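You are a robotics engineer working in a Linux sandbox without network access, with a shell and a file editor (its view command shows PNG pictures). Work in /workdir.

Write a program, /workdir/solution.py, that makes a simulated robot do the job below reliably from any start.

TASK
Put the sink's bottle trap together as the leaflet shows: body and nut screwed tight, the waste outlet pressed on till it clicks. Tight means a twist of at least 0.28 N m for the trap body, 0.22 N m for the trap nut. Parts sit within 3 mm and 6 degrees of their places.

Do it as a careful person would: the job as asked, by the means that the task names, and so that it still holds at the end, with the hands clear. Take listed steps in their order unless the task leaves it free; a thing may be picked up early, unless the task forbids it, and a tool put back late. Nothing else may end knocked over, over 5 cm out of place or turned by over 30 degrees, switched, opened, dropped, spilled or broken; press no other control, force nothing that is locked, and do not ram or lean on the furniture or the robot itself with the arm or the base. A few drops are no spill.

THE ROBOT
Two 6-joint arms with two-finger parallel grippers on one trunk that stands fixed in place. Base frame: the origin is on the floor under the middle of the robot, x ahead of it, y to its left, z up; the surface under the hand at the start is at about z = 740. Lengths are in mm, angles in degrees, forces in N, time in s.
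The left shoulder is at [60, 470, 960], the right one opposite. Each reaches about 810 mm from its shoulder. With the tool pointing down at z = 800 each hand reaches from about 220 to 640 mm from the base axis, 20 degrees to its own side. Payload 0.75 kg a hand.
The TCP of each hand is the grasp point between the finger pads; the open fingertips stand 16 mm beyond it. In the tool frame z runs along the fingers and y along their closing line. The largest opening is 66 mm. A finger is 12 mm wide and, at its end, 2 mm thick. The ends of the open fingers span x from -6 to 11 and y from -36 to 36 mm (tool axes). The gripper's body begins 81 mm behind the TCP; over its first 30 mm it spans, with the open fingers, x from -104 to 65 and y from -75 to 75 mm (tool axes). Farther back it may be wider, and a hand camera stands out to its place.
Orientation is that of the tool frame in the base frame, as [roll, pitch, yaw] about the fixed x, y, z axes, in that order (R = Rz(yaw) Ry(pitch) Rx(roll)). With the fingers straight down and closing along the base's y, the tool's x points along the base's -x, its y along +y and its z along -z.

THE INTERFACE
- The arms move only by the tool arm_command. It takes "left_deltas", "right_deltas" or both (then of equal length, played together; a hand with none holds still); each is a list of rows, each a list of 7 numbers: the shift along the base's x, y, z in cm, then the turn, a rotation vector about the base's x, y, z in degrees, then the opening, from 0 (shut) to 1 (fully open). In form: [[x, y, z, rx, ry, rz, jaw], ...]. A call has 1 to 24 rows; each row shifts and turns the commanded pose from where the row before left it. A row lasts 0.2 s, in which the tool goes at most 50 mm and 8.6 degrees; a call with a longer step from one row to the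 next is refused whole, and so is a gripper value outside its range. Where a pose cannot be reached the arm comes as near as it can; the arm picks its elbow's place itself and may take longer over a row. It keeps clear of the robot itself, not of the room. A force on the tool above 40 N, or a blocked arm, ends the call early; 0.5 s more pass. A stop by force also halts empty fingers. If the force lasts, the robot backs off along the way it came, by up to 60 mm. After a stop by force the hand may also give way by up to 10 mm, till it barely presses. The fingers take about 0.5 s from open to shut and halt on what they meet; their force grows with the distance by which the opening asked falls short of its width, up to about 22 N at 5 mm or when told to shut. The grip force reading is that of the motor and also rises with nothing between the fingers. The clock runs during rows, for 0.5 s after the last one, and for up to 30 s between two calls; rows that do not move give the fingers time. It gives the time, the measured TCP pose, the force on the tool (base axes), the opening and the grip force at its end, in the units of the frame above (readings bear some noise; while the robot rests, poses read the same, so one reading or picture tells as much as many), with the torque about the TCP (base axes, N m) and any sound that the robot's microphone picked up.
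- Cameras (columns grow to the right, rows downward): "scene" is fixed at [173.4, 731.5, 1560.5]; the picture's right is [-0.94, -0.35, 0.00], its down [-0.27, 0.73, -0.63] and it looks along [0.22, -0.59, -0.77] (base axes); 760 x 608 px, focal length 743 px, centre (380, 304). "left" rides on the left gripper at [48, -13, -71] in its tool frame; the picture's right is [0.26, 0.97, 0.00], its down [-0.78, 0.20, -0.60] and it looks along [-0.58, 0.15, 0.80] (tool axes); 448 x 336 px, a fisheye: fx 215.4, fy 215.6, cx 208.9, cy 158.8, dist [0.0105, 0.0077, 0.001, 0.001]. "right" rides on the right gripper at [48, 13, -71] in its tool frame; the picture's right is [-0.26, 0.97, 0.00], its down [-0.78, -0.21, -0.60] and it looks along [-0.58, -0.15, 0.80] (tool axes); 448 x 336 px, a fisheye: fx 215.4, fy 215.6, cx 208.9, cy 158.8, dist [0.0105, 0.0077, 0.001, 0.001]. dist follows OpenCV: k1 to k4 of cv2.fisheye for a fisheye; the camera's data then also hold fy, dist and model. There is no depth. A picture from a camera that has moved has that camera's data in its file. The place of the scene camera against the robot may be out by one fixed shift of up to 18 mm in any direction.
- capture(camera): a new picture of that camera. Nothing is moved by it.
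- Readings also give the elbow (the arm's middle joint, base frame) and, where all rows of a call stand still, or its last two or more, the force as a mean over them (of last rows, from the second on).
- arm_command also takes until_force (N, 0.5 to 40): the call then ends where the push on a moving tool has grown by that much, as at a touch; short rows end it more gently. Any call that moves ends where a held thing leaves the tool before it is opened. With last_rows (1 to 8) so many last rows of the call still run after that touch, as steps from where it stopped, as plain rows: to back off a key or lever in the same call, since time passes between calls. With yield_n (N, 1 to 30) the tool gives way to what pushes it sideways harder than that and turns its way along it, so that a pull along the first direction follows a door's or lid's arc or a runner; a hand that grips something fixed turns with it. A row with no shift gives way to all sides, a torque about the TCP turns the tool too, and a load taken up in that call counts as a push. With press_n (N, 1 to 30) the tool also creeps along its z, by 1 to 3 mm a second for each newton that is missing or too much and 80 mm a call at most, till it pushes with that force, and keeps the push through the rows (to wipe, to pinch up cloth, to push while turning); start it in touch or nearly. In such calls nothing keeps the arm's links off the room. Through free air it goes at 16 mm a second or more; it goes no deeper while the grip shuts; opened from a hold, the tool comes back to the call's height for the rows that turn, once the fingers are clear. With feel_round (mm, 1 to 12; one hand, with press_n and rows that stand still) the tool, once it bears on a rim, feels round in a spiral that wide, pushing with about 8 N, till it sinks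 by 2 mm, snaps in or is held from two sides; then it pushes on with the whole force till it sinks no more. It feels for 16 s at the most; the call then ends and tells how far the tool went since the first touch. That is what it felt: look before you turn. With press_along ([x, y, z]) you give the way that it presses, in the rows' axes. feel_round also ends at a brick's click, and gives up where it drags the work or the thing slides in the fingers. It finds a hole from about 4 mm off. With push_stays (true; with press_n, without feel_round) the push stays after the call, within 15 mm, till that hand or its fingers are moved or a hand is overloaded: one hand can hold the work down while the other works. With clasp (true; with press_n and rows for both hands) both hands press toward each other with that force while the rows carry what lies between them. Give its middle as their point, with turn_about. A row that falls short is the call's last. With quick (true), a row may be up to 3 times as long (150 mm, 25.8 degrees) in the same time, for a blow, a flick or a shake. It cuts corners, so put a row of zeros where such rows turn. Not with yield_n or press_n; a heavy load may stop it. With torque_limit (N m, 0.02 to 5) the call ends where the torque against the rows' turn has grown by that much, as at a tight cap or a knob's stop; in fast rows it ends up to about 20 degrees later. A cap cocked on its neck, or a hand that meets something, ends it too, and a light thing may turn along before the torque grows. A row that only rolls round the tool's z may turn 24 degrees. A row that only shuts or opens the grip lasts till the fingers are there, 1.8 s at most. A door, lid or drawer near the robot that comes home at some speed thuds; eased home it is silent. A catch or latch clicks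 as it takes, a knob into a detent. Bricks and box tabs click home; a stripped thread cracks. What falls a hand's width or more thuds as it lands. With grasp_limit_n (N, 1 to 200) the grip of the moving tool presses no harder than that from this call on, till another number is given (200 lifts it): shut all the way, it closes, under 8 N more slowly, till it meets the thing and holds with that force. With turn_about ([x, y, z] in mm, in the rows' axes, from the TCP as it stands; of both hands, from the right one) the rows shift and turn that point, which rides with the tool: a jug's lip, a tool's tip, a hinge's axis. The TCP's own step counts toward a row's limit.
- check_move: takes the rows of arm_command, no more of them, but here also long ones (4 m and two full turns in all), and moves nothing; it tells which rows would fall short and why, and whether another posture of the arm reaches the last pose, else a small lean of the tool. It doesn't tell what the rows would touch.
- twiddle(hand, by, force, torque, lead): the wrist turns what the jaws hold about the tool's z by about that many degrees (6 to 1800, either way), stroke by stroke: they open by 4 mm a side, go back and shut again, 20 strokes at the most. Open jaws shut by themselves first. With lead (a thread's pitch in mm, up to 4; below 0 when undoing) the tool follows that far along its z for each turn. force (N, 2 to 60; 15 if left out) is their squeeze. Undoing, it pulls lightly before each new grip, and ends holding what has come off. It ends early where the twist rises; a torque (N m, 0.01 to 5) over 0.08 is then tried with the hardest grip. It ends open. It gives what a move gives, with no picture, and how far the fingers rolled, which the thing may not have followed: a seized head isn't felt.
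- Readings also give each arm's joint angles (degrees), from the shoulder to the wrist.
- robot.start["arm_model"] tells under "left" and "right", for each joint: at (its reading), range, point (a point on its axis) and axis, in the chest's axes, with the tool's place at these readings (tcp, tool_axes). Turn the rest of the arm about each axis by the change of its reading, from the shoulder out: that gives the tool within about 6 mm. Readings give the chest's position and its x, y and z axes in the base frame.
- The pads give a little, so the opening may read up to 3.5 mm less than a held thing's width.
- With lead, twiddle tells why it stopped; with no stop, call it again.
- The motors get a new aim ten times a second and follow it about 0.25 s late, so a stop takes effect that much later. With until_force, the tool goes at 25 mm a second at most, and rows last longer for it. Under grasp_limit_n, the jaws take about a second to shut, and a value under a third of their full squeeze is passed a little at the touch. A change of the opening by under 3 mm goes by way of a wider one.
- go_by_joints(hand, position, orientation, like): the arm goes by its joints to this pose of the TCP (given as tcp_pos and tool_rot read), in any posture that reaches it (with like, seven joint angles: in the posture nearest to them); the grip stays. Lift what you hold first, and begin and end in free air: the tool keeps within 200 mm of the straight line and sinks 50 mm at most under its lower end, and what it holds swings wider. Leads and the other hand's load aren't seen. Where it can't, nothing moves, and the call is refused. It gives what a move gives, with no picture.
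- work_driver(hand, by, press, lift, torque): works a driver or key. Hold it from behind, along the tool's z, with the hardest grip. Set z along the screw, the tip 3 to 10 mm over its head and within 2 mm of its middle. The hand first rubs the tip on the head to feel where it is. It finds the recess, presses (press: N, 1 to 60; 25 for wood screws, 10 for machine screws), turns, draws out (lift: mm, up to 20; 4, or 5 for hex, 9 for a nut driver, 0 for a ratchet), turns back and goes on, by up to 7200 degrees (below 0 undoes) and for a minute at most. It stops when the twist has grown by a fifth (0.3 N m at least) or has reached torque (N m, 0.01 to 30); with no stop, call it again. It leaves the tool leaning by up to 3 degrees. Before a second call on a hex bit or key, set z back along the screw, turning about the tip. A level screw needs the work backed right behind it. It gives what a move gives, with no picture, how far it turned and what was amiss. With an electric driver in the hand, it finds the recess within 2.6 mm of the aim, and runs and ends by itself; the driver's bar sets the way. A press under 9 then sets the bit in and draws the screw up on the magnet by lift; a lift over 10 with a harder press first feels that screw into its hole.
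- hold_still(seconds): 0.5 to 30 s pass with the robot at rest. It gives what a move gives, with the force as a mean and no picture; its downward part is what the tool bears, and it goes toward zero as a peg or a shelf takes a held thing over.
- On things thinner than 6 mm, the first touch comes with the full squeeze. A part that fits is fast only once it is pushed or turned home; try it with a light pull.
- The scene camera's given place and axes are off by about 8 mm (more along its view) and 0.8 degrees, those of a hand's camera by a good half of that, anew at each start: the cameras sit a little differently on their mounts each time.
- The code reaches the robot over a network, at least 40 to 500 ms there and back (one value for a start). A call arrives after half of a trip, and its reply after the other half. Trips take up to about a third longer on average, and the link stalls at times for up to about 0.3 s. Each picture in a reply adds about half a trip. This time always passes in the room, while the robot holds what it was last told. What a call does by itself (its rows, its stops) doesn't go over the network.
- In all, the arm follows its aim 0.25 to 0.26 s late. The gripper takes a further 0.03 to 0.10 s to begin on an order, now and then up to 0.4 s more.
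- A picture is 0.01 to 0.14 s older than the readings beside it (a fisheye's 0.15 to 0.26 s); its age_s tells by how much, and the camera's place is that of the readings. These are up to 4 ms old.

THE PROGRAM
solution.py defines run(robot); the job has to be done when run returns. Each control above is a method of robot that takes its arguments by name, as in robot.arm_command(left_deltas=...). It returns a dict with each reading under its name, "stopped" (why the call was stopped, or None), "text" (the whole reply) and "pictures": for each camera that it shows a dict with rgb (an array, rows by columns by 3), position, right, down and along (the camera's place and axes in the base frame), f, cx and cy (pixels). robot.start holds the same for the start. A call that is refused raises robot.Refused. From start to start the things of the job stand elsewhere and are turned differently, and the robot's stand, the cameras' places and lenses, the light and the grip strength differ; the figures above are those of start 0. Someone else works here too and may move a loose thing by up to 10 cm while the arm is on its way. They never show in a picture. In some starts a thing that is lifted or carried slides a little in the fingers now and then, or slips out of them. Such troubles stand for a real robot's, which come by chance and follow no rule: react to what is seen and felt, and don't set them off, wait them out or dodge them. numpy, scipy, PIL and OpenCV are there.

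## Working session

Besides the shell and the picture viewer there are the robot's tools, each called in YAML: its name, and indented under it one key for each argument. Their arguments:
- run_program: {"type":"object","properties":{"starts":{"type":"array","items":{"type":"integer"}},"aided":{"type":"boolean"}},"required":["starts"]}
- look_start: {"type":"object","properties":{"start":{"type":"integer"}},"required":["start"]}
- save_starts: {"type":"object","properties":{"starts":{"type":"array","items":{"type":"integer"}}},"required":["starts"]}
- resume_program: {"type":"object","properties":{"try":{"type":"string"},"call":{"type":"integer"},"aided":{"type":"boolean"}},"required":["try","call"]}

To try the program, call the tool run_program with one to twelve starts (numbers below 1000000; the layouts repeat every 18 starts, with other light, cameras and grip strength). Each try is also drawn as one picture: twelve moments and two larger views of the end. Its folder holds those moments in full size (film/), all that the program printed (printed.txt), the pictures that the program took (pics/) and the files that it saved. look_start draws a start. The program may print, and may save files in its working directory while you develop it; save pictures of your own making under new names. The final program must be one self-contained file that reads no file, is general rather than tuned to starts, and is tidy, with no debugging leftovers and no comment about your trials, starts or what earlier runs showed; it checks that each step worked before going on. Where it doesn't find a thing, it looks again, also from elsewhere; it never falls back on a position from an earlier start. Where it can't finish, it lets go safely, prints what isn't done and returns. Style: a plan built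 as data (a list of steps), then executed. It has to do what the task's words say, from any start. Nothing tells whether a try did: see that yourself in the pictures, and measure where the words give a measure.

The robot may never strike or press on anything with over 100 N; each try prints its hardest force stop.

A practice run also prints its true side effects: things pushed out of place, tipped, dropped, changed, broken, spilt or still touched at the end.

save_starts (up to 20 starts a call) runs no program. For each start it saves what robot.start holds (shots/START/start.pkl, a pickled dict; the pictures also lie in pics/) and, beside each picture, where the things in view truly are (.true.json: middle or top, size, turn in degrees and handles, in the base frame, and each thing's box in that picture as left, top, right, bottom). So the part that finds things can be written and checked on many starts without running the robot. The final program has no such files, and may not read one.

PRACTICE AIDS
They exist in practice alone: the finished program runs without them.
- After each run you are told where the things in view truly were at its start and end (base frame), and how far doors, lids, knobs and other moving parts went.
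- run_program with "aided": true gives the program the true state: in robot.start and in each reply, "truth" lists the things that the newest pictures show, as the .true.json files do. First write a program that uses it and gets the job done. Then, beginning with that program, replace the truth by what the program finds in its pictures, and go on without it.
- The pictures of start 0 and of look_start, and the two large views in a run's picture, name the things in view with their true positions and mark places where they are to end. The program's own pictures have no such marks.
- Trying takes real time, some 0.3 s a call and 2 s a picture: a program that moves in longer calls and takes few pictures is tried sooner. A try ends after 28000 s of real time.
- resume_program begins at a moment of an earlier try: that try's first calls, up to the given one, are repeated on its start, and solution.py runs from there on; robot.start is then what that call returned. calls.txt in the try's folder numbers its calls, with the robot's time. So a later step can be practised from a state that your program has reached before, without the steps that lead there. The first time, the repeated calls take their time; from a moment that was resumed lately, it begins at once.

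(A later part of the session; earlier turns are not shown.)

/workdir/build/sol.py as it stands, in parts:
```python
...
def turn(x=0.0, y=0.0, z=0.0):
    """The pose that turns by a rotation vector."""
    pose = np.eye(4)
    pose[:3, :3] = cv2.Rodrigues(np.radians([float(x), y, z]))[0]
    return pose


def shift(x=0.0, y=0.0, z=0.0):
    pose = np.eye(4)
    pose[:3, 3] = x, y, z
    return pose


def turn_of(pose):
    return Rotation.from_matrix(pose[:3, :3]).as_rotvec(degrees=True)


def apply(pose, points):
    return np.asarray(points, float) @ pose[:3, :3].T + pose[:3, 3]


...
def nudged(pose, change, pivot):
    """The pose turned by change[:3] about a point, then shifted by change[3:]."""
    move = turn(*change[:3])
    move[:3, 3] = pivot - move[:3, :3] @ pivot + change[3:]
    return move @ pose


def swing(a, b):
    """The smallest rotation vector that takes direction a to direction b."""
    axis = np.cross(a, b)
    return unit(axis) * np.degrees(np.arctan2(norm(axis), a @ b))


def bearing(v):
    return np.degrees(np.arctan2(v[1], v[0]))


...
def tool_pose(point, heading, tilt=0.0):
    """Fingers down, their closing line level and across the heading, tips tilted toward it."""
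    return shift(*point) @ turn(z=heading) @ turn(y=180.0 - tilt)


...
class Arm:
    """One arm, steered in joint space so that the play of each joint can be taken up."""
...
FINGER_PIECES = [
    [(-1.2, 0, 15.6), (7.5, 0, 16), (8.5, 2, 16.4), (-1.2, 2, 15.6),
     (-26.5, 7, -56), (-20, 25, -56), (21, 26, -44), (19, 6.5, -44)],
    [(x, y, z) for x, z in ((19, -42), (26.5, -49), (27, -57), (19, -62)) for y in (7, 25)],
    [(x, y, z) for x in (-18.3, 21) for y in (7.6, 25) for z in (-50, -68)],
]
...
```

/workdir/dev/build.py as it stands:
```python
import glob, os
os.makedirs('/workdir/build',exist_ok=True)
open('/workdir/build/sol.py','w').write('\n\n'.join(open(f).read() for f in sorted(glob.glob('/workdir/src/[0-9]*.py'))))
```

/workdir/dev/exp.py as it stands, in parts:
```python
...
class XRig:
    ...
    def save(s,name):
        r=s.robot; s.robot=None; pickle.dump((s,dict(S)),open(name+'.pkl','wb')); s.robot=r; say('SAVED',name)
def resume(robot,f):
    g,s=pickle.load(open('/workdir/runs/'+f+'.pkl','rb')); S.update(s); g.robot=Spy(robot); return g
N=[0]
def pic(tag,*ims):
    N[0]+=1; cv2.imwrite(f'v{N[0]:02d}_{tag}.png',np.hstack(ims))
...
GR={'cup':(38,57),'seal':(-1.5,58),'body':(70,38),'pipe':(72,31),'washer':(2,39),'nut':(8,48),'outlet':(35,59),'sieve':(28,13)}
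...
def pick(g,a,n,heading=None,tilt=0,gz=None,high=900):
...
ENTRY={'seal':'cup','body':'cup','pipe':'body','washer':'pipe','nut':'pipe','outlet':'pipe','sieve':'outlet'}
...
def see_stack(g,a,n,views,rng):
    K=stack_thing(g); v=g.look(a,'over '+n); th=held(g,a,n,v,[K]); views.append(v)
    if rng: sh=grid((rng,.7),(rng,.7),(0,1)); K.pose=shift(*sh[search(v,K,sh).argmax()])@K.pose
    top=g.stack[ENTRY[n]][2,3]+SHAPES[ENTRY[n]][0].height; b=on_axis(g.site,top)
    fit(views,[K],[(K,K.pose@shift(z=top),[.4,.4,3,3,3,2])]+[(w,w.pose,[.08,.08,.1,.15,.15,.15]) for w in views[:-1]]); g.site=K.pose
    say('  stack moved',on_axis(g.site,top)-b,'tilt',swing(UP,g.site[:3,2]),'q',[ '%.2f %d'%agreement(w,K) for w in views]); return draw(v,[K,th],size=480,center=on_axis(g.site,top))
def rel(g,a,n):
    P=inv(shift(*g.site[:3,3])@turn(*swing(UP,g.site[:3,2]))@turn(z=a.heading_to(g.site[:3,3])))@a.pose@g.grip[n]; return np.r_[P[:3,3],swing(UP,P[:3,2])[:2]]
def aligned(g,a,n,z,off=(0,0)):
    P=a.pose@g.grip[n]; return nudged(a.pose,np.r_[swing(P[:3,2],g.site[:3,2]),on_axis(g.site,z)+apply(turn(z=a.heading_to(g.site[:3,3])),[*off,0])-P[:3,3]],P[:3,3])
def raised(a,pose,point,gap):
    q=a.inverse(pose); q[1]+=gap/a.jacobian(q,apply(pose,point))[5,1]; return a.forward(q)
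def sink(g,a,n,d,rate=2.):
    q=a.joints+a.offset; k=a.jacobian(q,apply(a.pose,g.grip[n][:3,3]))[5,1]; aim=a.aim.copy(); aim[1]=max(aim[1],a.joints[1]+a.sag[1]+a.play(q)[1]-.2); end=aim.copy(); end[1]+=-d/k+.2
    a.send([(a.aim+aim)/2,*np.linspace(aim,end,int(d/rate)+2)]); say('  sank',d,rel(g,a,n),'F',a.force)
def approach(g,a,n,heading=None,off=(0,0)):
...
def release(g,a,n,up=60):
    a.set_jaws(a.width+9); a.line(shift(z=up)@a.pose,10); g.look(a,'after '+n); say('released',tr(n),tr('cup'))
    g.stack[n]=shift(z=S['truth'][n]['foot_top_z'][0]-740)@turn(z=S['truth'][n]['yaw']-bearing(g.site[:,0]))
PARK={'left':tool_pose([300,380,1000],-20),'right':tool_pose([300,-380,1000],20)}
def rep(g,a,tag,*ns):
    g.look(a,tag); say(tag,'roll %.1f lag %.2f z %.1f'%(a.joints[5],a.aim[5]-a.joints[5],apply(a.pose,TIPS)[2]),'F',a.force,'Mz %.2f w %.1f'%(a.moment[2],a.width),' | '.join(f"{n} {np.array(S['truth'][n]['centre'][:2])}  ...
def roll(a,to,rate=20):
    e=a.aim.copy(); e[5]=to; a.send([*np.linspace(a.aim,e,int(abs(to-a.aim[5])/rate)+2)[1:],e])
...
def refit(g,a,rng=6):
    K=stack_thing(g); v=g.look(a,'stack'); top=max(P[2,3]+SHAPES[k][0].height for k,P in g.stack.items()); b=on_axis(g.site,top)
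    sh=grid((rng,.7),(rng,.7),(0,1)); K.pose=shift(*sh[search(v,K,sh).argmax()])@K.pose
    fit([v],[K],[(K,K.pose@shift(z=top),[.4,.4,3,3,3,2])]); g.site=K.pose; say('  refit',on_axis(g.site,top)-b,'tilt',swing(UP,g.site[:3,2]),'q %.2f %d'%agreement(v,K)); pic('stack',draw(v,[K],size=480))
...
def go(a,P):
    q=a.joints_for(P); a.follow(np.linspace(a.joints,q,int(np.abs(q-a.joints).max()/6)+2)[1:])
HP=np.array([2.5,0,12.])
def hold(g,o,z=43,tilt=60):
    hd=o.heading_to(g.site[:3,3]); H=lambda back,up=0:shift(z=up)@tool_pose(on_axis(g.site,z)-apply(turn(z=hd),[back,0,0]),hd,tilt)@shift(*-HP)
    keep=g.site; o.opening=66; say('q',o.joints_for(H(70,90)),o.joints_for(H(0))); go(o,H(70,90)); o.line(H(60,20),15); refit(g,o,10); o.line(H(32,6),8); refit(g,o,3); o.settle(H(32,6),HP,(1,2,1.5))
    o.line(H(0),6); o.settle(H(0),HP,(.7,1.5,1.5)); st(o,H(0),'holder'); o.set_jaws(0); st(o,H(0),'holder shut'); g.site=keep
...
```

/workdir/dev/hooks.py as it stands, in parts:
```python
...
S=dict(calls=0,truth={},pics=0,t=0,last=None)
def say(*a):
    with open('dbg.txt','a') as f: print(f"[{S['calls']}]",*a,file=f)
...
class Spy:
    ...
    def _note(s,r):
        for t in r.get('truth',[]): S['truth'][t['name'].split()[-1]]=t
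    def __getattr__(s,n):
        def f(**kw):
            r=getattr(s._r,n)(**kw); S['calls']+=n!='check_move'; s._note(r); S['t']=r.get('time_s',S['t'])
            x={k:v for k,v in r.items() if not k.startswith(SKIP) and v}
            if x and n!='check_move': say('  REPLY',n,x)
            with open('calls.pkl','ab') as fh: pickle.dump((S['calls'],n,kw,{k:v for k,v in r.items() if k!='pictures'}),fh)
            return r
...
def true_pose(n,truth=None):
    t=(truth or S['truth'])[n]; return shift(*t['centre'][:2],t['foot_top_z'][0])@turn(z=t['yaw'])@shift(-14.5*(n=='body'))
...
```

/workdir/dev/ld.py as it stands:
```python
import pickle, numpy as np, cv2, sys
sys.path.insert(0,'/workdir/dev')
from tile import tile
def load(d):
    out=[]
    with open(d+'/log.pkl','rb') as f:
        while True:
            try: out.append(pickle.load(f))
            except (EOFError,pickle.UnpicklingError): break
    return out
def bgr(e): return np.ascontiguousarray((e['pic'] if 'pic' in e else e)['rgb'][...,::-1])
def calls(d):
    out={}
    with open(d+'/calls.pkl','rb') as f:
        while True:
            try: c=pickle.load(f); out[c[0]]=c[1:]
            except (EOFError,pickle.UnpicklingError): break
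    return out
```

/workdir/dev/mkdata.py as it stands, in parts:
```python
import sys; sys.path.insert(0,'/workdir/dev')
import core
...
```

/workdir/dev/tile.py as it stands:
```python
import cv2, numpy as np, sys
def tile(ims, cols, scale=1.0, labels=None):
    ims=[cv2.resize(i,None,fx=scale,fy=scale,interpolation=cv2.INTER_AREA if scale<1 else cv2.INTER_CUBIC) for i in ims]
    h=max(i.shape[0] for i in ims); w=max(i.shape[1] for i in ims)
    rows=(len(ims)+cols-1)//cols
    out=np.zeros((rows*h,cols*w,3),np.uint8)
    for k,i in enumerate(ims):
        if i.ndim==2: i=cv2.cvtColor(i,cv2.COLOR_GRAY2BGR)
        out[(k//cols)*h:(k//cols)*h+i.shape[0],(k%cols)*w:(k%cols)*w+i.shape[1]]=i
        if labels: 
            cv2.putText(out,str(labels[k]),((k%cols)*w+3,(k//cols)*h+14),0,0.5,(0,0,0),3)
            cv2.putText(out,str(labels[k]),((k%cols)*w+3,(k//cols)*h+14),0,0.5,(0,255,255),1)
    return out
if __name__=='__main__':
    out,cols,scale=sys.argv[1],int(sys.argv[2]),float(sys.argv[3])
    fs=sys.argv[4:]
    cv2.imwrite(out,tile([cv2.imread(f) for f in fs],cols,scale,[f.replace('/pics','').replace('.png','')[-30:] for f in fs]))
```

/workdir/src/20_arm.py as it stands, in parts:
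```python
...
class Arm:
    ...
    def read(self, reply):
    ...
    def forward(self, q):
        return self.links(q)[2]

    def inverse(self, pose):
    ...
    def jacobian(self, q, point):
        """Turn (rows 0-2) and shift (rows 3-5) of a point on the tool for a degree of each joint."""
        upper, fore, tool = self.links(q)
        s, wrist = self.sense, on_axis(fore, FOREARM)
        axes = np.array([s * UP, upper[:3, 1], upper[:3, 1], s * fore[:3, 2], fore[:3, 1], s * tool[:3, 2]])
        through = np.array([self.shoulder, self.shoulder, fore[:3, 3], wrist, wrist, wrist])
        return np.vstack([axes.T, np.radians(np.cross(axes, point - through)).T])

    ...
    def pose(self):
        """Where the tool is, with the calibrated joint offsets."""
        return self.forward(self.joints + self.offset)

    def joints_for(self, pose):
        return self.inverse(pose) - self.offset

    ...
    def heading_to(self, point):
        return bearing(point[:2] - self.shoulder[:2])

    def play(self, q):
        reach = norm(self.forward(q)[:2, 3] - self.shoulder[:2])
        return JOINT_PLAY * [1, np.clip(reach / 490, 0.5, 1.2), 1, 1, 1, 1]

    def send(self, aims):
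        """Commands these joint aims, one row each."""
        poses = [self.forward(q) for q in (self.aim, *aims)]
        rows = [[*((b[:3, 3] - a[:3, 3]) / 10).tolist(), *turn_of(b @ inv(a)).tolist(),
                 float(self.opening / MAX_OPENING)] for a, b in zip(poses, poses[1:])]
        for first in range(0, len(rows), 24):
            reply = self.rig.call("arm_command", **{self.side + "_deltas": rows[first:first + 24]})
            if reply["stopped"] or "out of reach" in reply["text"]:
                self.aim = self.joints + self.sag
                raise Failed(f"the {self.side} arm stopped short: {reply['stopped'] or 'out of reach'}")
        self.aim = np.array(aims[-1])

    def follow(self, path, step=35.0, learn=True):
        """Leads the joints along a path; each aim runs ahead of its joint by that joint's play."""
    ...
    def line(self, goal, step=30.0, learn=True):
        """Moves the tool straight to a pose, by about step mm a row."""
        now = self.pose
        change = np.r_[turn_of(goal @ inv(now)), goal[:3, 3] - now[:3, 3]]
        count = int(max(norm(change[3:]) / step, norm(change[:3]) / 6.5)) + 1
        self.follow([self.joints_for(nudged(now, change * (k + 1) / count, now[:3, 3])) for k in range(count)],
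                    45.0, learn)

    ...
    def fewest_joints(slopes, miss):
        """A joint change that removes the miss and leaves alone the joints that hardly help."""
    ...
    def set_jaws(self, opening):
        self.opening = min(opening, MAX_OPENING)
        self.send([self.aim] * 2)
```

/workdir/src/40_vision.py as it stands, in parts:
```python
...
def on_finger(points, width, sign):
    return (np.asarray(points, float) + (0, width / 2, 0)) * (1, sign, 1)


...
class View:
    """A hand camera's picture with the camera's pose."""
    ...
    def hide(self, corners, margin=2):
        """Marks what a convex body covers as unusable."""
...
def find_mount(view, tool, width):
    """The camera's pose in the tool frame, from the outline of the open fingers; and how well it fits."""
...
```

View /workdir/view/a.png

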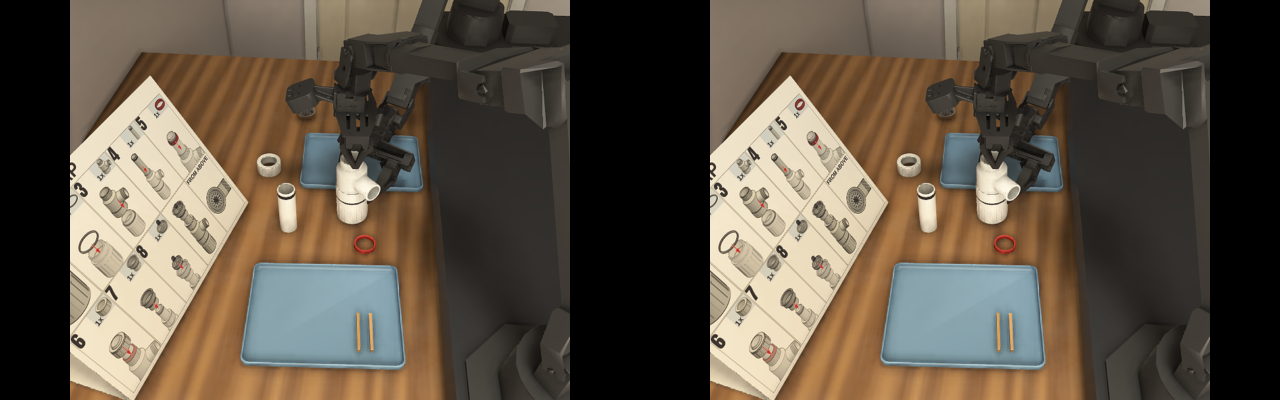

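```bash
cd /workdir
python3 - <<'E'
p='/workdir/dev/exp.py'; s=open(p).read()
s=s.replace("HP=np.array([2.5,0,12.])","HP=np.array([2.5,0,7.])").replace("z=43,tilt=60","z=35,tilt=74").replace("H(32,6)","H(36,4)")
s+='''
def check(a,qs):
    P=[a.forward(q) for q in(a.aim,*qs)]; rows=[[*((b[:3,3]-c[:3,3])/10).tolist(),*turn_of(b@inv(c)).tolist(),1.] for c,b in zip(P,P[1:])]
    return a.rig.robot.check_move(**{a.side+'_deltas':rows})['text']
def unload(a):
    e=a.joints+a.sag; a.send([(a.aim+e)/2,e,e])
def tighten(g,a,o,n,deg=15):
    z0=a.pose; a.line(shift(z=25)@z0,6); keep=g.site; g.site=a.pose@inv(z0)@g.site; hold(g,o); rep(g,a,'held',n,'cup'); s=a.sense
    for k in range(deg//3):
        roll(a,a.aim[5]+3*s); say('   roll %.1f lag %.2f Mz %.2f'%(a.joints[5],a.aim[5]-a.joints[5],a.moment[2]),'holder',o.force,np.round(o.moment,2).tolist(),o.width,a.width)
        if k%3==2: rep(g,a,'turn',n,'body','cup')
    unload(a); rep(g,a,'tight',n,'body','cup'); o.set_jaws(66); hd=o.heading_to(g.site[:3,3]); o.line(shift(*apply(turn(z=hd),[-50,0,10]))@o.pose,8); o.line(shift(*apply(turn(z=hd),[-20,0,80]))@o.pose); go(o,PARK[o.side])
    g.site=keep; a.line(shift(z=4)@z0,4); sink(g,a,n,5); unload(a); a.set_jaws(a.width+16); a.line(shift(z=25)@a.pose,8); rep(g,a,'down',n,'cup')
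'''
open(p,'w').write(s)
E
cat > solution.py <<'E'
import sys; sys.path.insert(0,'/workdir/dev')
from exp import *
def run(robot):
    g=resume(robot,'012_start14/spun'); L,R=g.arms['left'],g.arms['right']; a=L; n='body'; s=a.sense; seen=set()
    for x in range(240,441,40):
        row=[]
        for y in range(-120,161,40):
            p=np.array([x,y,800.]); hd=R.heading_to(p); H=lambda b,u:R.joints_for(tool_pose(p+apply(turn(z=hd),[-b,0,u]),hd,74)@shift(*-HP))
            t=check(R,[*np.linspace(R.aim,H(70,90),19)[1:],H(60,20),H(36,0),H(0,0),H(0,-8)]); row.append('body' if "body" in t else 'post' if 'posture' in t else 'shrt' if 'short by' in t else ' ok ')
            if row[-1] not in seen: seen.add(row[-1]); say(t[:300])
        say(x,row)
    a.line(shift(z=3)@a.pose,3); a.set_jaws(0); roll(a,40*s); a.set_jaws(56); roll(a,-60*s); a.set_jaws(0); rep(g,a,'x','body','cup')
    g.site=true_pose('cup'); g.stack['body']=shift(z=56)@turn(z=S['truth']['body']['yaw']-S['truth']['cup']['yaw'])
    tighten(g,L,R,n); refit(g,L); g.save('tight_body')
    n='pipe'; a.line(shift(z=40)@a.pose); pick(g,L,n,None,high=900+GR[n][0]); top=approach(g,L,n); g.save('over_'+n)
    sink(g,L,n,4); sink(g,L,n,4)
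    for k in range(12):
        z=rel(g,L,n)[2]; L.line(aligned(g,L,n,z-6),3,False); say('down',rel(g,L,n),L.force)
        if rel(g,L,n)[2]>z-3: break
    unload(L); release(g,L,n); g.save('done_'+n)
E
```

```text
(no output)
```

resume_program:
  try: "012_start14"
  call: 156
  aided: true

```text
start 14: the program ran to its end; ended at 347 s after 122 calls; force stops 0; side effects: none; picture: runs/015_start14/film.png
truly, at the start (base frame, mm): trap cup middle [312.0, 80.0, 773.0], turned 30.0 degrees; black trap seal middle [293.0, 343.0, 754.0], turned -86.0 degrees; inlet pipe middle [446.0, 127.0, 790.0], turned 86.0 degrees; red washer middle [300.0, 161.0, 744.0], turned 88.0 degrees; waste sieve middle [455.0, -226.0, 758.0], turned 112.0 degrees; trap body middle [356.0, 252.0, 786.0], turned -173.0 degrees; trap nut middle [509.0, -31.0, 752.0], turned 143.0 degrees; waste outlet middle [349.0, -243.0, 761.0], turned -165.0 degrees; blue tray middle [317.0, -68.0, 746.0], turned -88.0 degrees; blue tray middle [361.0, 313.0, 746.0], turned -86.0 degrees
truly, at the end (base frame, mm): trap cup middle [327.0, 81.0, 773.0], turned 12.0 degrees; black trap seal middle [326.0, 80.0, 794.0], turned -76.0 degrees; inlet pipe middle [327.0, 81.0, 886.0], turned 75.0 degrees; red washer middle [300.0, 161.0, 744.0], turned 88.0 degrees; waste sieve middle [455.0, -226.0, 758.0], turned 112.0 degrees; trap body middle [315.0, 89.0, 838.0], turned 144.0 degrees; trap nut middle [509.0, -31.0, 752.0], turned 143.0 degrees; waste outlet middle [349.0, -243.0, 761.0], turned -165.0 degrees; blue tray middle [317.0, -68.0, 746.0], turned -88.0 degrees; blue tray middle [361.0, 313.0, 746.0], turned -86.0 degrees; bottle trap leaflet middle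 [671.0, 260.0, 873.0], turned -102.0 degrees
```

```bash
cd /workdir; cut -c1-230 $(ls -d runs/* | tail -1)/dbg.txt
```

```text
[156] right hand would fall short: row 19, 20, 21, 22 (row 19: the arm would meet the robot's body; short by 56.0 mm and 0.0 degrees; no clear posture reaches the last pose from here)
[156] 240 ['body', 'body', 'body', 'body', 'body', 'body', 'body', 'body']
[156] 280 ['body', 'body', 'body', 'body', 'body', 'body', 'body', 'body']
[156] every row is in reach
[156] 320 ['body', 'body', 'body', 'body', 'body', 'body', ' ok ', ' ok ']
[156] right hand would fall short: row 16, 17, 18, 19, 20, 21, 22 (row 16: the arm would meet the other arm; short by 5.0 mm and 1.0 degrees; another posture of the arm reaches the last pose)
[156] 360 [' ok ', ' ok ', ' ok ', ' ok ', ' ok ', ' ok ', ' ok ', 'post']
[156] 400 [' ok ', ' ok ', ' ok ', ' ok ', ' ok ', ' ok ', ' ok ', 'post']
[156] 440 [' ok ', ' ok ', ' ok ', ' ok ', ' ok ', ' ok ', ' ok ', 'post']
[163] x roll 60.1 lag -0.12 z 872.7 F [ 1.6 -1.9 -0.3] Mz -0.01 w 38.3 body [316.  90.] z796 yaw 132 t0 | cup [326.  79.] z740 yaw -2 t0
[164] q [ 65.   27.  120.9  -2.2 -41.1  -2.3] [ 65.   48.7 100.7  -2.2 -42.7  -2.3]
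[167]   refit [ 7.7 -5.8  0.3] tilt [ 0.2 -0.   0. ] q 0.41 381
[169]   refit [-3.7 -2.8  0.8] tilt [-0.3 -0.4  0. ] q 0.39 358
[174] holder right tips [333.9  79.7 798.7] miss [-0.1 -0.4 -0.6] [ 0.1  0.1 -0. ] lag [ 0.2 -1.7 -1.   0.4 -0.4 -0.2] F [-1.1  0.1 -3.9] M [-0.06  0.06 -0.03] w 66.1
[175] holder shut right tips [333.6  80.3 799.2] miss [ 0.3 -1.  -1.1] [ 0.1  0.1 -0.2] lag [ 0.2 -1.7 -1.   0.6 -0.4 -0.3] F [-0.5 -0.7 -0.6] M [-0.14 -0.03 -0.03] w 56.8
[176] held roll 60.1 lag -0.16 z 902.4 F [ 0.7 -0.6 -0.8] Mz 0.04 w 38.3 body [316.  90.] z826 yaw 132 t0 | cup [326.  79.] z770 yaw -2 t0
[177]    roll 58.1 lag -1.14 Mz 0.37 holder [-0.5 -0.2  0. ] [-0.09, -0.06, -0.26] 56.7 38.4
[178]    roll 55.5 lag -1.52 Mz 0.43 holder [-0.6 -0.7  0.3] [-0.17, -0.06, -0.33] 56.7 38.4
[179]    roll 52.4 lag -1.39 Mz 0.44 holder [ 0.1 -0.8 -1.2] [-0.17, 0.0, -0.39] 56.7 38.4
[180] turn roll 52.4 lag -1.39 z 903.4 F [ 1.  -1.  -0.9] Mz 0.44 w 38.4 body [319.  89.] z827 yaw 130 t0 | body [319.  89.] z827 yaw 130 t0 | cup [328.  78.] z771 yaw -3 t0
[181]    roll 49.4 lag -1.43 Mz 0.42 holder [-0.3 -1.  -0.9] [-0.15, -0.01, -0.39] 56.7 38.4
[182]    roll 46.7 lag -1.74 Mz 0.50 holder [0.1 0.4 0.1] [-0.14, -0.03, -0.41] 56.7 38.5
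[184] tight roll 46.7 lag 0.25 z 904.0 F [ 0.   0.4 -0.3] Mz -0.11 w 38.5 body [320.  89.] z827 yaw 129 t0 | body [320.  89.] z827 yaw 129 t0 | cup [328.  78.] z771 yaw -3 t0
[190]   sank 5 [-3.1 -2.4 62.8  0.9  0.4] F [-3.4  3.5  4.5]
[194] down roll 61.1 lag -0.17 z 899.2 F [-0.8 -0.2 -2.2] Mz 0.04 w 54.5 body [315.  90.] z796 yaw 144 t0 | cup [326.  81.] z740 yaw 12 t0
[195]   refit [ 1.1  1.5 -0.2] tilt [-0.2 -0.   0. ] q 0.66 237
[195] SAVED tight_body
[199] locate pipe [ 0.3 -0.4  0.7] tilt [ 0.1 -0.1  0. ] q 0.94 142
[201] locate pipe [ 0.6 -0.6  0.6] tilt [ 0.1 -0.1  0. ] q 0.92 159
[202] at True left tips [446.7 126.4 813.1] miss [ 0.  -0.  -0.5] [0.2 0.4 0.1] lag [ 0.1  0.2 -1.1  0.2  0.8 -0.4] F [ 1.7 -1.2  1.6] M [-0.01  0.08 -0.01] w 49.0
[203] shut left tips [445.3 126.9 811.9]  lag [ 0.1  0.  -1.1  0.1  0.5 -0.3] F [-1.9  1.8  2.4] M [-0.13 -0.08 -0.01] w 30.7
[205] lifted left tips [446.1 126.2 974.2]  lag [-0.  -1.7 -1.1  0.2  0.1 -0.2] F [-0.1  1.6 -2.8] M [ 0.01 -0.09 -0.07] w 30.7
[205] pipe [445. 126. 952.] z[902.0, 1002.0] yaw 86.0 tilt 0
[209]   held pipe change [ 0.2  0.4 -0. ] [0.8 0.  0.5] at [-0.5  0.  -0.1] tilt [-0.   0.3  0. ] q 0.88 161
[209]   stack moved [0.6 0.2 1.5] tilt [-0.2 -0.   0. ] q ['0.88 94']
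[211]   held pipe change [0.1 0.4 0. ] [ 0.2 -0.1 -0.1] at [-0.2 -0.1 -0.2] tilt [ 0.1  0.7 -0. ] q 0.82 126
[211]   stack moved [-0.1  0.3  0.1] tilt [-0.1 -0.1  0. ] q ['0.86 94', '0.60 126']
[213]   hover True [  0.9   0.3 144.2  -0.1  -0.4]
[214]   held pipe change [ 0.   0.1 -0. ] [ 0.1 -0.  -0.1] at [-0.2 -0.1 -0.3] tilt [ 0.1  0.8 -0. ] q 0.79 123
[214]   stack moved [-0.3  0.   0. ] tilt [-0.1 -0.3  0. ] q ['0.85 94', '0.59 129', '0.56 123']
[218]   hover True [  1.2   0.2 143.9   0.2  -0.6]
[218] SAVED over_pipe
[219]   sank 4 [  0.3  -2.2 140.   -0.2  -0.3] F [ 0.3 -0.8  2.1]
[220]   sank 4 [ -0.9  -2.1 134.9  -0.1   0.3] F [ 0.9 -1.3  1.4]
[221] down [ -1.    0.8 123.3  -0.    0.4] [ 0.4 -1.3  1.8]
[222] down [ -0.9   3.4 115.4   0.5   0.2] [ 0.2 -1.2  1.6]
[223] down [ -0.2   1.4 108.1   0.1  -0.1] [ 0.2 -1.8  1.6]
[224] down [  0.3   1.  101.4   0.   -0.1] [-0.5 -1.2  1.9]
[225] down [-0.2  0.2 95.   0.  -0.1] [ 0.3 -0.5  3.6]
[226] down [ 3.8  0.6 94.7  0.1 -0.9] [ 0.9 -1.  13.6]
[230] released pipe [327.  81. 886.] z[836.0, 936.0] yaw 75.0 tilt 0 cup [327.  81. 773.] z[740.0, 806.0] yaw 12.0 tilt 0
[230] SAVED done_pipe
```

```bash
cd /workdir
cat > dev/replay.py <<'E'
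from exp import *
from ld import *
def replay(d,state=None,start=None):
    """yields (call, arm, aim0, q0, aim1, q1, reply, nrows)"""
    if state: g,_=pickle.load(open(f'/workdir/runs/{state}.pkl','rb')); first=_['calls']; arms=g.arms
    else:
        class G: pass
        g=G(); g.robot=G(); g.robot.start=pickle.load(open(f'/workdir/shots/{start}/start.pkl','rb')); arms={h:Arm(g,h) for h in('left','right')}; first=0
    for k,(n,kw,r) in sorted(calls('/workdir/runs/'+d).items()):
        if n!='arm_command' or k<=first: continue
        for h,a in arms.items():
            q0,a0=a.joints.copy(),a.aim.copy(); a.read(r)
            if h+'_deltas' not in kw: continue
            P=a.forward(a.aim)
            for row in kw[h+'_deltas']: P=nudged(P,np.r_[row[3:6],np.array(row[:3])*10],P[:3,3])
            a.aim=a.inverse(P); yield k,a,a0,q0,a.aim.copy(),a.joints.copy(),r,len(kw[h+'_deltas'])
E
python3 - <<'E'
import sys; sys.path.insert(0,'dev')
from replay import *
f=lambda v:' '.join('%5.2f'%x if abs(x)>.015 else '    .' for x in v)
for d,stt,rng in(('015_start14','012_start14/spun',range(212,223)),('010_start14','010_start14/cal',list(range(32,57))+[89,90,91,92])):
  for k,a,a0,q0,a1,q1,r,n in replay(d,stt):
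    if k in rng: print(k,'daim',f(a1-a0),'| dq',f(q1-q0),'| lag',f(a1-q1))
  print('sag',f(a.sag))
E
```

```text
212 daim  0.57 -0.58  2.57 -0.08 -2.90  0.76 | dq -0.02 -0.28  2.05  0.05 -2.34  0.03 | lag  0.20 -1.94  0.20  0.03 -0.54  0.38
213 daim  0.05     .  0.21     . -0.12     . | dq  0.03 -0.13  0.38     . -0.28     . | lag  0.23 -1.81  0.02  0.03 -0.37  0.37
215 daim  0.19     .  0.02 -0.38     .     . | dq  0.31 -0.18  0.34 -0.51 -0.20  0.50 | lag  0.11 -1.63 -0.29  0.16 -0.17 -0.13
216 daim     .     .     .  0.08 -0.09     . | dq     . -0.07  0.05     . -0.21  0.02 | lag  0.10 -1.56 -0.34  0.24 -0.05 -0.14
217 daim     .     .  0.05  0.07     .     . | dq     . -0.02  0.03     .     .     . | lag  0.10 -1.54 -0.32  0.31 -0.04 -0.15
218 daim     .     .  0.04  0.07     .     . | dq  0.02 -0.04  0.13     . -0.15  0.06 | lag  0.08 -1.50 -0.41  0.39  0.11 -0.21
219 daim     .  1.90     .     .     .     . | dq  0.05  0.22  0.41  0.41 -0.37     . | lag  0.03  0.18 -0.82 -0.02  0.48 -0.20
220 daim     .  0.69     .     .     .     . | dq  0.02  0.54  0.13 -0.06 -0.06  0.04 | lag     .  0.33 -0.96  0.05  0.55 -0.24
221 daim -0.55  0.11  1.67 -0.44 -2.06 -0.27 | dq -0.28  0.51  1.44 -0.11 -1.86 -0.16 | lag -0.26 -0.07 -0.73 -0.28  0.34 -0.34
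222 daim  0.11  0.07  1.51 -0.04 -1.98  0.74 | dq     .  0.20  1.21 -0.56 -1.55  0.52 | lag -0.16 -0.20 -0.43  0.24 -0.08 -0.12
sag -0.14 -1.16 -0.47 -0.11 -0.19  0.24
32 daim  0.26  1.97  0.96 -0.19 -2.22  0.09 | dq  0.06  0.56  0.76 -0.31 -1.87  0.45 | lag  0.28 -0.34  0.13 -0.12 -0.55  0.27
33 daim  0.14 -1.28  0.05     .     .     . | dq  0.14 -0.10  0.61  0.09 -0.78 -0.06 | lag  0.28 -1.52 -0.43 -0.21  0.23  0.32
34 daim     .     . -0.81     .  0.60     . | dq  0.05 -0.04 -0.50 -0.19  1.18  0.10 | lag  0.23 -1.48 -0.74 -0.02 -0.34  0.23
35 daim     .     .     .     . -0.38     . | dq  0.02 -0.02 -0.03  0.10 -0.35 -0.03 | lag  0.21 -1.46 -0.71 -0.12 -0.37  0.26
36 daim -0.41     .  0.59     . -0.19     . | dq  0.02 -0.03  0.28 -0.03 -0.83  0.07 | lag -0.22 -1.44 -0.41 -0.09  0.27  0.19
37 daim -0.05     . -0.51     .  0.45     . | dq  0.02     . -0.02 -0.21  0.59  0.09 | lag -0.28 -1.44 -0.90  0.11  0.13  0.09
38 daim     .     . -0.11     .     .     . | dq -0.04 -0.10 -0.02     .  0.22  0.08 | lag -0.24 -1.34 -1.00  0.11 -0.09     .
39 daim     .     .     .  0.10 -0.51     . | dq -0.02  0.04 -0.42  0.11 -0.10 -0.06 | lag -0.22 -1.38 -0.58  0.09 -0.50  0.07
40 daim     .  1.20  0.54  0.05     .     . | dq  0.04  0.16     .  0.10 -0.26  0.08 | lag -0.26 -0.34 -0.05  0.04 -0.24     .
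41 daim -0.05 -1.32  0.33     .     .     . | dq -0.02  0.02  0.33  0.11 -0.09 -0.19 | lag -0.29 -1.68 -0.05 -0.07 -0.15  0.18
42 daim -0.06 -0.11     .     .  0.16     . | dq -0.03 -0.08  0.02  0.03  0.03 -0.03 | lag -0.32 -1.71 -0.07 -0.10 -0.02  0.21
44 daim     .     . -0.83 -0.11  0.20     . | dq -0.12 -0.08 -0.25  0.02  0.63 -0.06 | lag -0.20 -1.63 -0.65 -0.23 -0.46  0.27
45 daim  0.30  1.48     .     . -0.15     . | dq     . -0.02  0.04 -0.16 -0.59     . | lag  0.11 -0.13 -0.69 -0.07 -0.02  0.27
46 daim  0.12     .  0.70     .     .     . | dq     .  0.06  0.23  0.11 -0.09  0.02 | lag  0.24 -0.19 -0.21 -0.18  0.07  0.25
47 daim  0.09     .     .     .  0.10     . | dq     .  0.03  0.04     . -0.07     . | lag  0.33 -0.22 -0.26 -0.18  0.24  0.25
48 daim  0.09     . -0.68     .  0.29     . | dq  0.09  0.11     .  0.02  0.58 -0.04 | lag  0.34 -0.33 -0.94 -0.20 -0.05  0.29
49 daim     .     . -0.28     .     .     . | dq  0.18  0.06 -0.22 -0.23 -0.20  0.31 | lag  0.16 -0.40 -1.00  0.04  0.14 -0.02
50 daim -0.38 -1.28  0.82     .     .     . | dq     .     .  0.03     . -0.02  0.04 | lag -0.23 -1.67 -0.21  0.04  0.17 -0.05
51 daim -0.07 -0.10     .     .     .     . | dq     . -0.03  0.05     . -0.06     . | lag -0.29 -1.74 -0.27  0.04  0.22 -0.05
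52 daim -0.06 -0.11     .     .     .     . | dq     . -0.12  0.04     .  0.08 -0.04 | lag -0.35 -1.73 -0.31  0.04  0.15     .
53 daim -0.06     . -0.58     .     .     . | dq -0.14 -0.02     .  0.04  0.33     . | lag -0.27 -1.70 -0.88     . -0.18 -0.02
54 daim     .  2.02     .     .     .     . | dq     .  0.51 -0.04 -0.15 -0.22 -0.12 | lag -0.25 -0.19 -0.85  0.14  0.03  0.10
55 daim     .  0.69     .     .     .     . | dq -0.03  0.73 -0.03  0.11 -0.04  0.03 | lag -0.23 -0.23 -0.82  0.03  0.07  0.07
56 daim     .  0.70     .     .     .     . | dq -0.04  0.60     .  0.14     . -0.18 | lag -0.19 -0.14 -0.81 -0.11  0.07  0.25
89 daim     . -1.48     . -0.19     .     . | dq     .     . -0.17 -0.10  0.23  0.02 | lag  0.08 -1.90 -0.88 -0.03 -0.16  0.03
90 daim     .     .     .     . -0.07     . | dq     . -0.03 -0.08     .  0.12     . | lag  0.08 -1.87 -0.80 -0.03 -0.35  0.04
91 daim     .  1.94     .     .     .     . | dq     .  0.26 -0.04     . -0.32     . | lag  0.08 -0.19 -0.76 -0.03 -0.03  0.03
92 daim     .  0.69     .     .     .     . | dq  0.05  0.46 -0.02 -0.14     .  0.05 | lag  0.03  0.04 -0.74  0.11 -0.02 -0.03
sag -0.04 -0.94 -0.25 -0.10 -0.09  0.21
```

```bash
cd /workdir
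cat >> dev/exp.py <<'E'
def carry(g,n,z,hd,off=(0,0)):
    G=inv(g.grip[n]); Z=shift(*g.site[:3,3])@turn(*swing(UP,g.site[:3,2])); return Z@turn(z=hd)@shift(*off,z)@turn(z=90-bearing(G[:3,1]))@G
def align(a,goal,pt,tol=.7,tries=6):
    """non-shoulder joints only; miss measured where the shoulder's arc meets the goal height"""
    w=1/np.array([1.2,1.2,5,tol,tol])
    for k in range(tries+1):
        at=apply(a.pose,pt); J=a.jacobian(a.joints+a.offset,at); M=(np.eye(6)-np.outer(J[:,1]/J[5,1],np.eye(6)[5]))[:5]*w[:,None]
        miss=M@np.r_[turn_of(goal@inv(a.pose)),apply(goal,pt)-at]
        if max(norm(miss[:3]),norm(miss[3:]))<=1 or k==tries: break
        Jm=M@J; ch=a.fewest_joints(Jm,miss); ch[1]=0; way,play=np.sign(ch),a.play(a.joints); lead=np.clip(way*(a.aim-a.joints-a.sag),play-.12,play+.7)
        aim=np.where(way!=0,a.joints+a.sag+way*lead+.7*ch,a.aim); a.send(np.linspace(a.aim,aim,4)[1:])
    say('  aligned',k,miss/w)
def put(g,a,n,off=(0,0),seat=None,force=5):
    top=g.stack[ENTRY[n]][2,3]+SHAPES[ENTRY[n]][0].height; hd=a.heading_to(g.site[:3,3]); C=lambda z,o=off:carry(g,n,z,hd,o)
    B=C(top+35,(-25,0)); a.line(shift(z=max(0,B[2,3]-a.pose[2,3]))@a.pose); a.line(B); views=[]; ims=[see_stack(g,a,n,views,12)]
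    a.line(C(top+12),6); ims.append(see_stack(g,a,n,views,0)); pt=g.grip[n][:3,3]
    a.line(raised(a,C(top-1),pt,6),2); align(a,C(top-1),pt); ims.append(see_stack(g,a,n,views,0)); align(a,C(top-1),pt); pic('over_'+n,*ims); say('  hover',rel(g,a,n)); g.save('over_'+n)
    sink(g,a,n,rel(g,a,n)[2]-top,1.5); sink(g,a,n,4,1.5)
    if seat and rel(g,a,n)[2]<top-2.5:
        a.line(C(seat+8,(0,0)),4,False); say('down',rel(g,a,n),a.force)
    for k in range(8):
        if a.force[2]>force: break
        sink(g,a,n,3,1.5)
    rep(g,a,'seated',n,'cup'); g.save('seated_'+n)
E
cat > solution.py <<'E'
import sys; sys.path.insert(0,'/workdir/dev')
from exp import *
def run(robot):
    g=resume(robot,'015_start14/done_pipe'); L,R=g.arms['left'],g.arms['right']
    L.line(shift(-10,110,20)@L.pose); n='washer'; pick(g,L,n,-165,0,high=975); put(g,L,n,seat=140); unload(L); release(g,L,n,75); g.save('done_'+n); L.line(PARK['left'])
    n='nut'; pick(g,R,n,None,22,high=900); R.line(tool_pose([380,-60,990],52,22)); put(g,R,n,seat=138); unload(R); release(g,R,n,70); g.save('done_'+n); R.line(PARK['right']); g.save('parked')
E
```

```text
(no output)
```

resume_program:
  try: "015_start14"
  call: 230
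  aided: true

```text
start 14: the program crashed; ended at 287 s after 4 calls; force stops 1, the hardest at 43 N; side effects: trap cup is still touched; trap seal is still touched; picture: runs/016_start14/film.png
truly, at the start (base frame, mm): trap cup middle [312.0, 80.0, 773.0], turned 30.0 degrees; black trap seal middle [293.0, 343.0, 754.0], turned -86.0 degrees; inlet pipe middle [446.0, 127.0, 790.0], turned 86.0 degrees; red washer middle [300.0, 161.0, 744.0], turned 88.0 degrees; waste sieve middle [455.0, -226.0, 758.0], turned 112.0 degrees; trap body middle [356.0, 252.0, 786.0], turned -173.0 degrees; trap nut middle [509.0, -31.0, 752.0], turned 143.0 degrees; waste outlet middle [349.0, -243.0, 761.0], turned -165.0 degrees; blue tray middle [317.0, -68.0, 746.0], turned -88.0 degrees; blue tray middle [361.0, 313.0, 746.0], turned -86.0 degrees
truly, at the end (base frame, mm): trap cup middle [342.0, 49.0, 780.0], turned -1.0 degrees; black trap seal middle [345.0, 54.0, 800.0], turned -87.0 degrees; inlet pipe middle [446.0, 127.0, 790.0], turned 86.0 degrees; red washer middle [300.0, 161.0, 744.0], turned 88.0 degrees; waste sieve middle [455.0, -226.0, 758.0], turned 112.0 degrees; trap body middle [343.0, 76.0, 840.0], turned 133.0 degrees; trap nut middle [509.0, -31.0, 752.0], turned 143.0 degrees; waste outlet middle [349.0, -243.0, 761.0], turned -165.0 degrees; blue tray middle [316.0, -71.0, 746.0], turned -88.0 degrees; blue tray middle [361.0, 313.0, 746.0], turned -86.0 degrees; bottle trap leaflet middle [671.0, 260.0, 873.0], turned -102.0 degrees
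Traceback (most recent call last):
  File "solution.py", line 5, in run
    L.line(shift(-10,110,20)@L.pose); n='washer'; pick(g,L,n,-165,0,high=975); put(g,L,n,seat=140); unload(L); release(g,L,n,75); g.save('done_'+n); L.line(PARK['left'])
                                                  ~~~~^^^^^^^^^^^^^^^^^^^^^^^
  File "/workdir/dev/exp.py", line 36, in pick
    a.opening=66; a.line(G(high-740-z)); a.line(G(top-z+22)); locate(g,a,n,16); a.opening=min(66,max(w+18,45))
                                         ~~~~~~^^^^^^^^^^^^^
  File "/workdir/build/sol.py", line 217, in line
    self.follow([self.joints_for(nudged(now, change * (k + 1) / count, now[:3, 3])) for k in range(count)],
    ~~~~~~~~~~~^^^^^^^^^^^^^^^^^^^^^^^^^^^^^^^^^^^^^^^^^^^^^^^^^^^^^^^^^^^^^^^^^^^^^^^^^^^^^^^^^^^^^^^^^^^^
  File "/workdir/build/sol.py", line 207, in follow
    self.send(aims[1:] + aims[-1:])
    ~~~~~~~~~^^^^^^^^^^^^^^^^^^^^^^
  File "/workdir/build/sol.py", line 191, in send
    raise Failed(f"the {self.side} arm stopped short: {reply['stopped'] or 'out of reach'}")
sol.Failed: the left arm stopped short: stopped in row 8 (left hand): the force on the tool passed its limit at 43 N (the readings are from after the stop); the commanded pose is now the measured one
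```

```bash
cd /workdir; cut -c1-170 $(ls -d runs/* | tail -1)/dbg.txt | grep -v "lifted\|at True"
```

```text
[234]   REPLY arm_command {'stopped': 'stopped in row 8 (left hand): the force on the tool passed its limit at 43 N (the readings are from after the stop); the commanded 
```

```bash
cd /workdir && sed -i "s/S\['calls'\]+=n!='check_move'/S['calls']+=1/" dev/hooks.py; rm -f view/*; cat > dev/layouts.py <<'E'
import json,glob,numpy as np
def layout(s):
    T={}
    for f in sorted(glob.glob(f'/workdir/shots/{s}/pics/*.true.json')):
        j=json.load(open(f)); j=j if isinstance(j,list) else j.get('things',j)
        for t in j:
            n=t['name'].split()[-1]
            if n=='tray': n+='L' if min(t['size'][:2])>180 else 'R'
            T[n]=t
    return T
E
python3 - <<'E'
import sys; sys.path.insert(0,'dev')
from layouts import *
import cv2
from tile import tile
print(layout(0)['trayL'],layout(0)['leaflet'])
ims=[]
for s in range(18):
    T=layout(s); k=.33; im=np.full((200,330,3),255,np.uint8); P=lambda p:(int((560-p[1])*k),int((760-p[0])*k))
    for n,t in T.items():
        c=np.array(t['centre'][:2]); a=np.radians(t['yaw']); R=np.array([[np.cos(a),-np.sin(a)],[np.sin(a),np.cos(a)]])
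        if n.startswith(('tray','leaf')): cv2.polylines(im,[np.array([P(c+R@(np.array(t['size'][:2])/2*q)) for q in((1,1),(1,-1),(-1,-1),(-1,1))])],True,(255,100,0) if n[0]=='t' else (0,0,0))
        else: cv2.circle(im,P(c),int(t['size'][1]/2*k),(0,0,200)); cv2.putText(im,{'sieve':'v'}.get(n,n[0]),(P(c)[0]-4,P(c)[1]+4),0,.4,(0,0,0))
    cv2.drawMarker(im,P((350,0)),(0,160,0),0,8); cv2.rectangle(im,(0,0),(329,199),(200,200,200)); ims.append(im)
    print(s,set('cup seal body pipe washer nut outlet sieve trayL trayR leaflet'.split())-set(T),end='; ')
cv2.imwrite('view/a.png',tile(ims,4,1,list(range(18))))
E
```

```text
{'name': 'blue tray', 'centre': [397.0, 353.0, 746.0], 'size': [190.0, 250.0, 13.0], 'yaw': -81.0, 'tilt': 0, 'foot_top_z': [740.0, 753.0], 'box': [189, 364, 425, 538]} {'name': 'bottle trap leaflet', 'centre': [678.0, 355.0, 873.0], 'size': [420.0, 193.0, 265.0], 'yaw': -88.0, 'tilt': 0, 'foot_top_z': [740.0, 1005.0], 'box': [0, 110, 246, 555]}
0 set(); 1 set(); 2 {'leaflet'}; 3 {'leaflet'}; 4 set(); 5 {'leaflet'}; 6 {'leaflet'}; 7 set(); 8 set(); 9 {'leaflet'}; 10 set(); 11 {'leaflet'}; 12 set(); 13 set(); 14 {'leaflet'}; 15 set(); 16 {'leaflet'}; 17 set(); 
```

View /workdir/view/a.png

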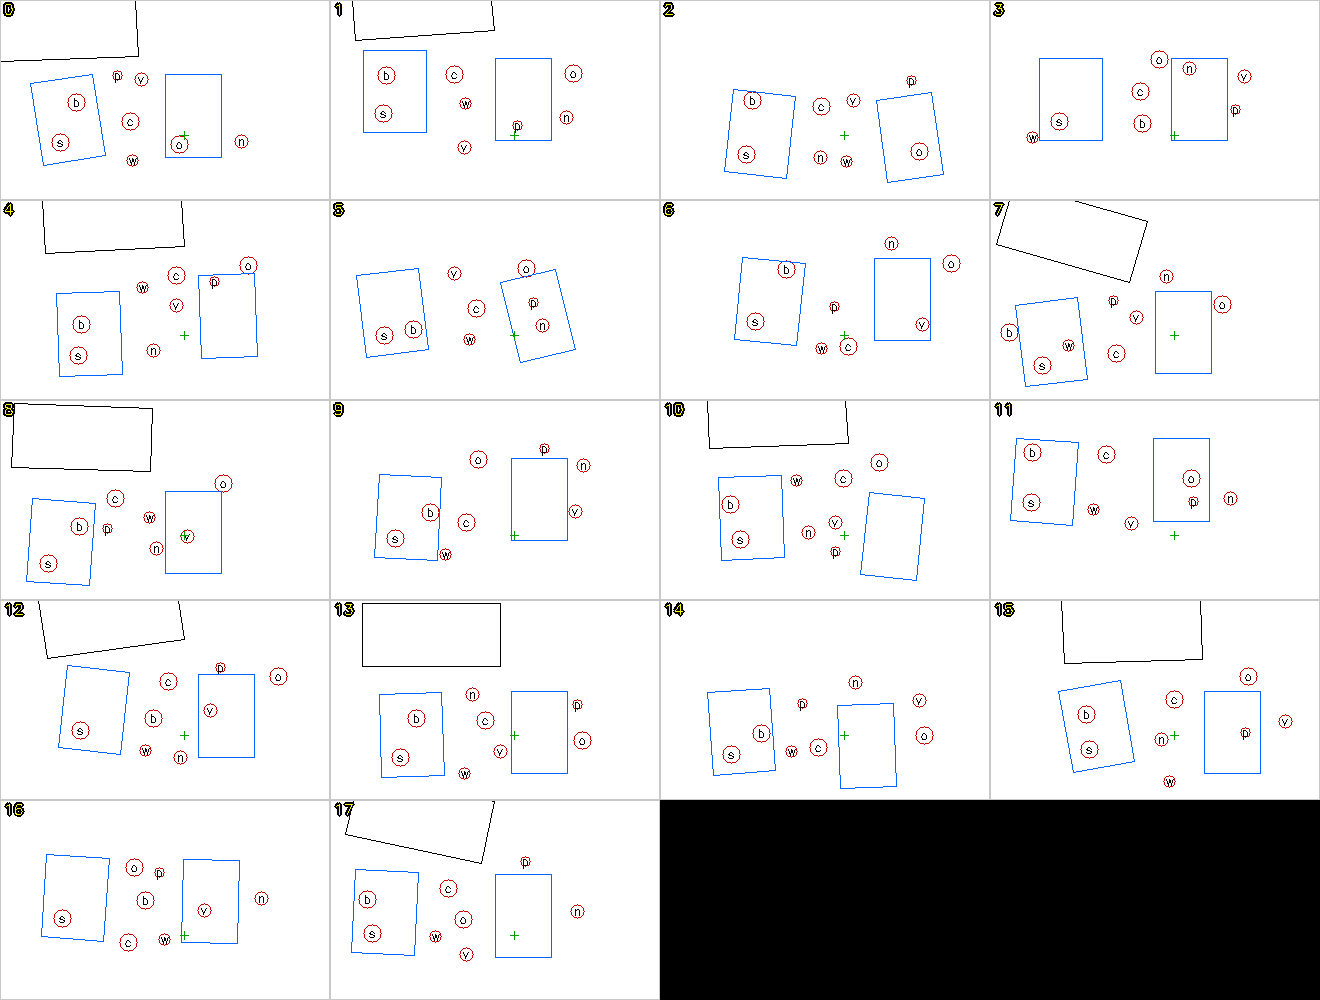

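```bash
cd /workdir && cat > src/50_rig.py <<'E'
# ---------------------------------------------------------------- the robot

# Boxes round the gripper in the tool frame: rail, fisheye camera, its stalk, camera housing, its bracket, wrist.
HAND_BOXES = [((-18, -75, -111), (20, 75, -70)), ((40, -26, -95), (68, 26, -63)), ((20, -20, -111), (50, 20, -81)),
              ((-110, -23, -145), (-55, 23, -92)), ((-55, -20, -140), (-18, 20, -105)),
              ((-32, -35, -220), (32, 35, -111))]


def corners_of(box):
    return np.array(np.meshgrid(*np.transpose(box))).reshape(3, -1).T


class Rig:
    """The robot with its two arms and their cameras."""

    def __init__(self, robot):
        self.robot = robot
        self.arms = [Arm(self, "left"), Arm(self, "right")]
        self.heard = ""
        for arm in self.arms:
            arm.mount, _ = find_mount(View(robot.start["pictures"][arm.side]), arm.reading, arm.width)

    def other(self, arm):
        return self.arms[arm is self.arms[0]]

    def call(self, control, **arguments):
        reply = getattr(self.robot, control)(**arguments)
        for arm in self.arms:
            arm.read(reply)
        return reply

    def look(self, arm):
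        view = View(self.robot.capture(camera=arm.side)["pictures"][arm.side])
        view.pose = arm.pose @ arm.mount
        for hand in self.arms:
            for piece in FINGER_PIECES:
                for sign in (1, -1):
                    view.hide(apply(hand.pose, on_finger(piece, hand.width, sign)), 2 if hand is arm else 5)
        for box in HAND_BOXES:
            view.hide(apply(self.other(arm).pose, corners_of(box)), 5)
        return view
E
python3 dev/build.py; cat > solution.py <<'E'
import sys; sys.path.insert(0,'/workdir/dev')
from hooks import *
OUT=[((290,130,1000),-20,-15),((450,150,980),-10,-5),((360,100,920),70,0),((330,250,900),-40,25),((380,420,920),-90,0),((470,400,980),0,-10),((300,380,1000),0,-15)]
def run(robot):
    robot=Spy(robot); g=Rig(robot); pickle.dump(robot.start,open('start.pkl','wb'))
    def go(a,p,h,t):
        s=np.sign(a.shoulder[1]); q=a.joints_for(tool_pose(np.multiply(p,(1,s,1)),h*s,t)); a.follow(np.linspace(a.joints,q,int(np.abs(q-a.joints).max()/6)+2)[1:],45)
    go(g.arms[1],*OUT[-1])
    for a in g.arms:
        for o in OUT:
            go(a,*o); pic=robot.capture(camera=a.side)['pictures'][a.side]
            with open('log.pkl','ab') as f: pickle.dump(dict(pic=pic,cam=a.side,joints=[b.joints for b in g.arms],reading=a.reading,width=[b.width for b in g.arms],truth=dict(S['truth']),all=S.get('all')),f)
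E
sed -i "s/        for t in r.get('truth',\[\]): S\['truth'\]\[t\['name'\].split()\[-1\]\]=t/        for t in r.get('truth',[]): S['truth'][t['name'].split()[-1]+('' if 'tray' not in t['name'] else 'L' if min(t['size'][:2])>180 else 'R')]=t/" dev/hooks.py; grep -n "'truth',\[\]" dev/hooks.py | cut -c1-100
```

```text
13:        for t in r.get('truth',[]): S['truth'][t['name'].split()[-1]+('' if 'tray' not in t['name
```

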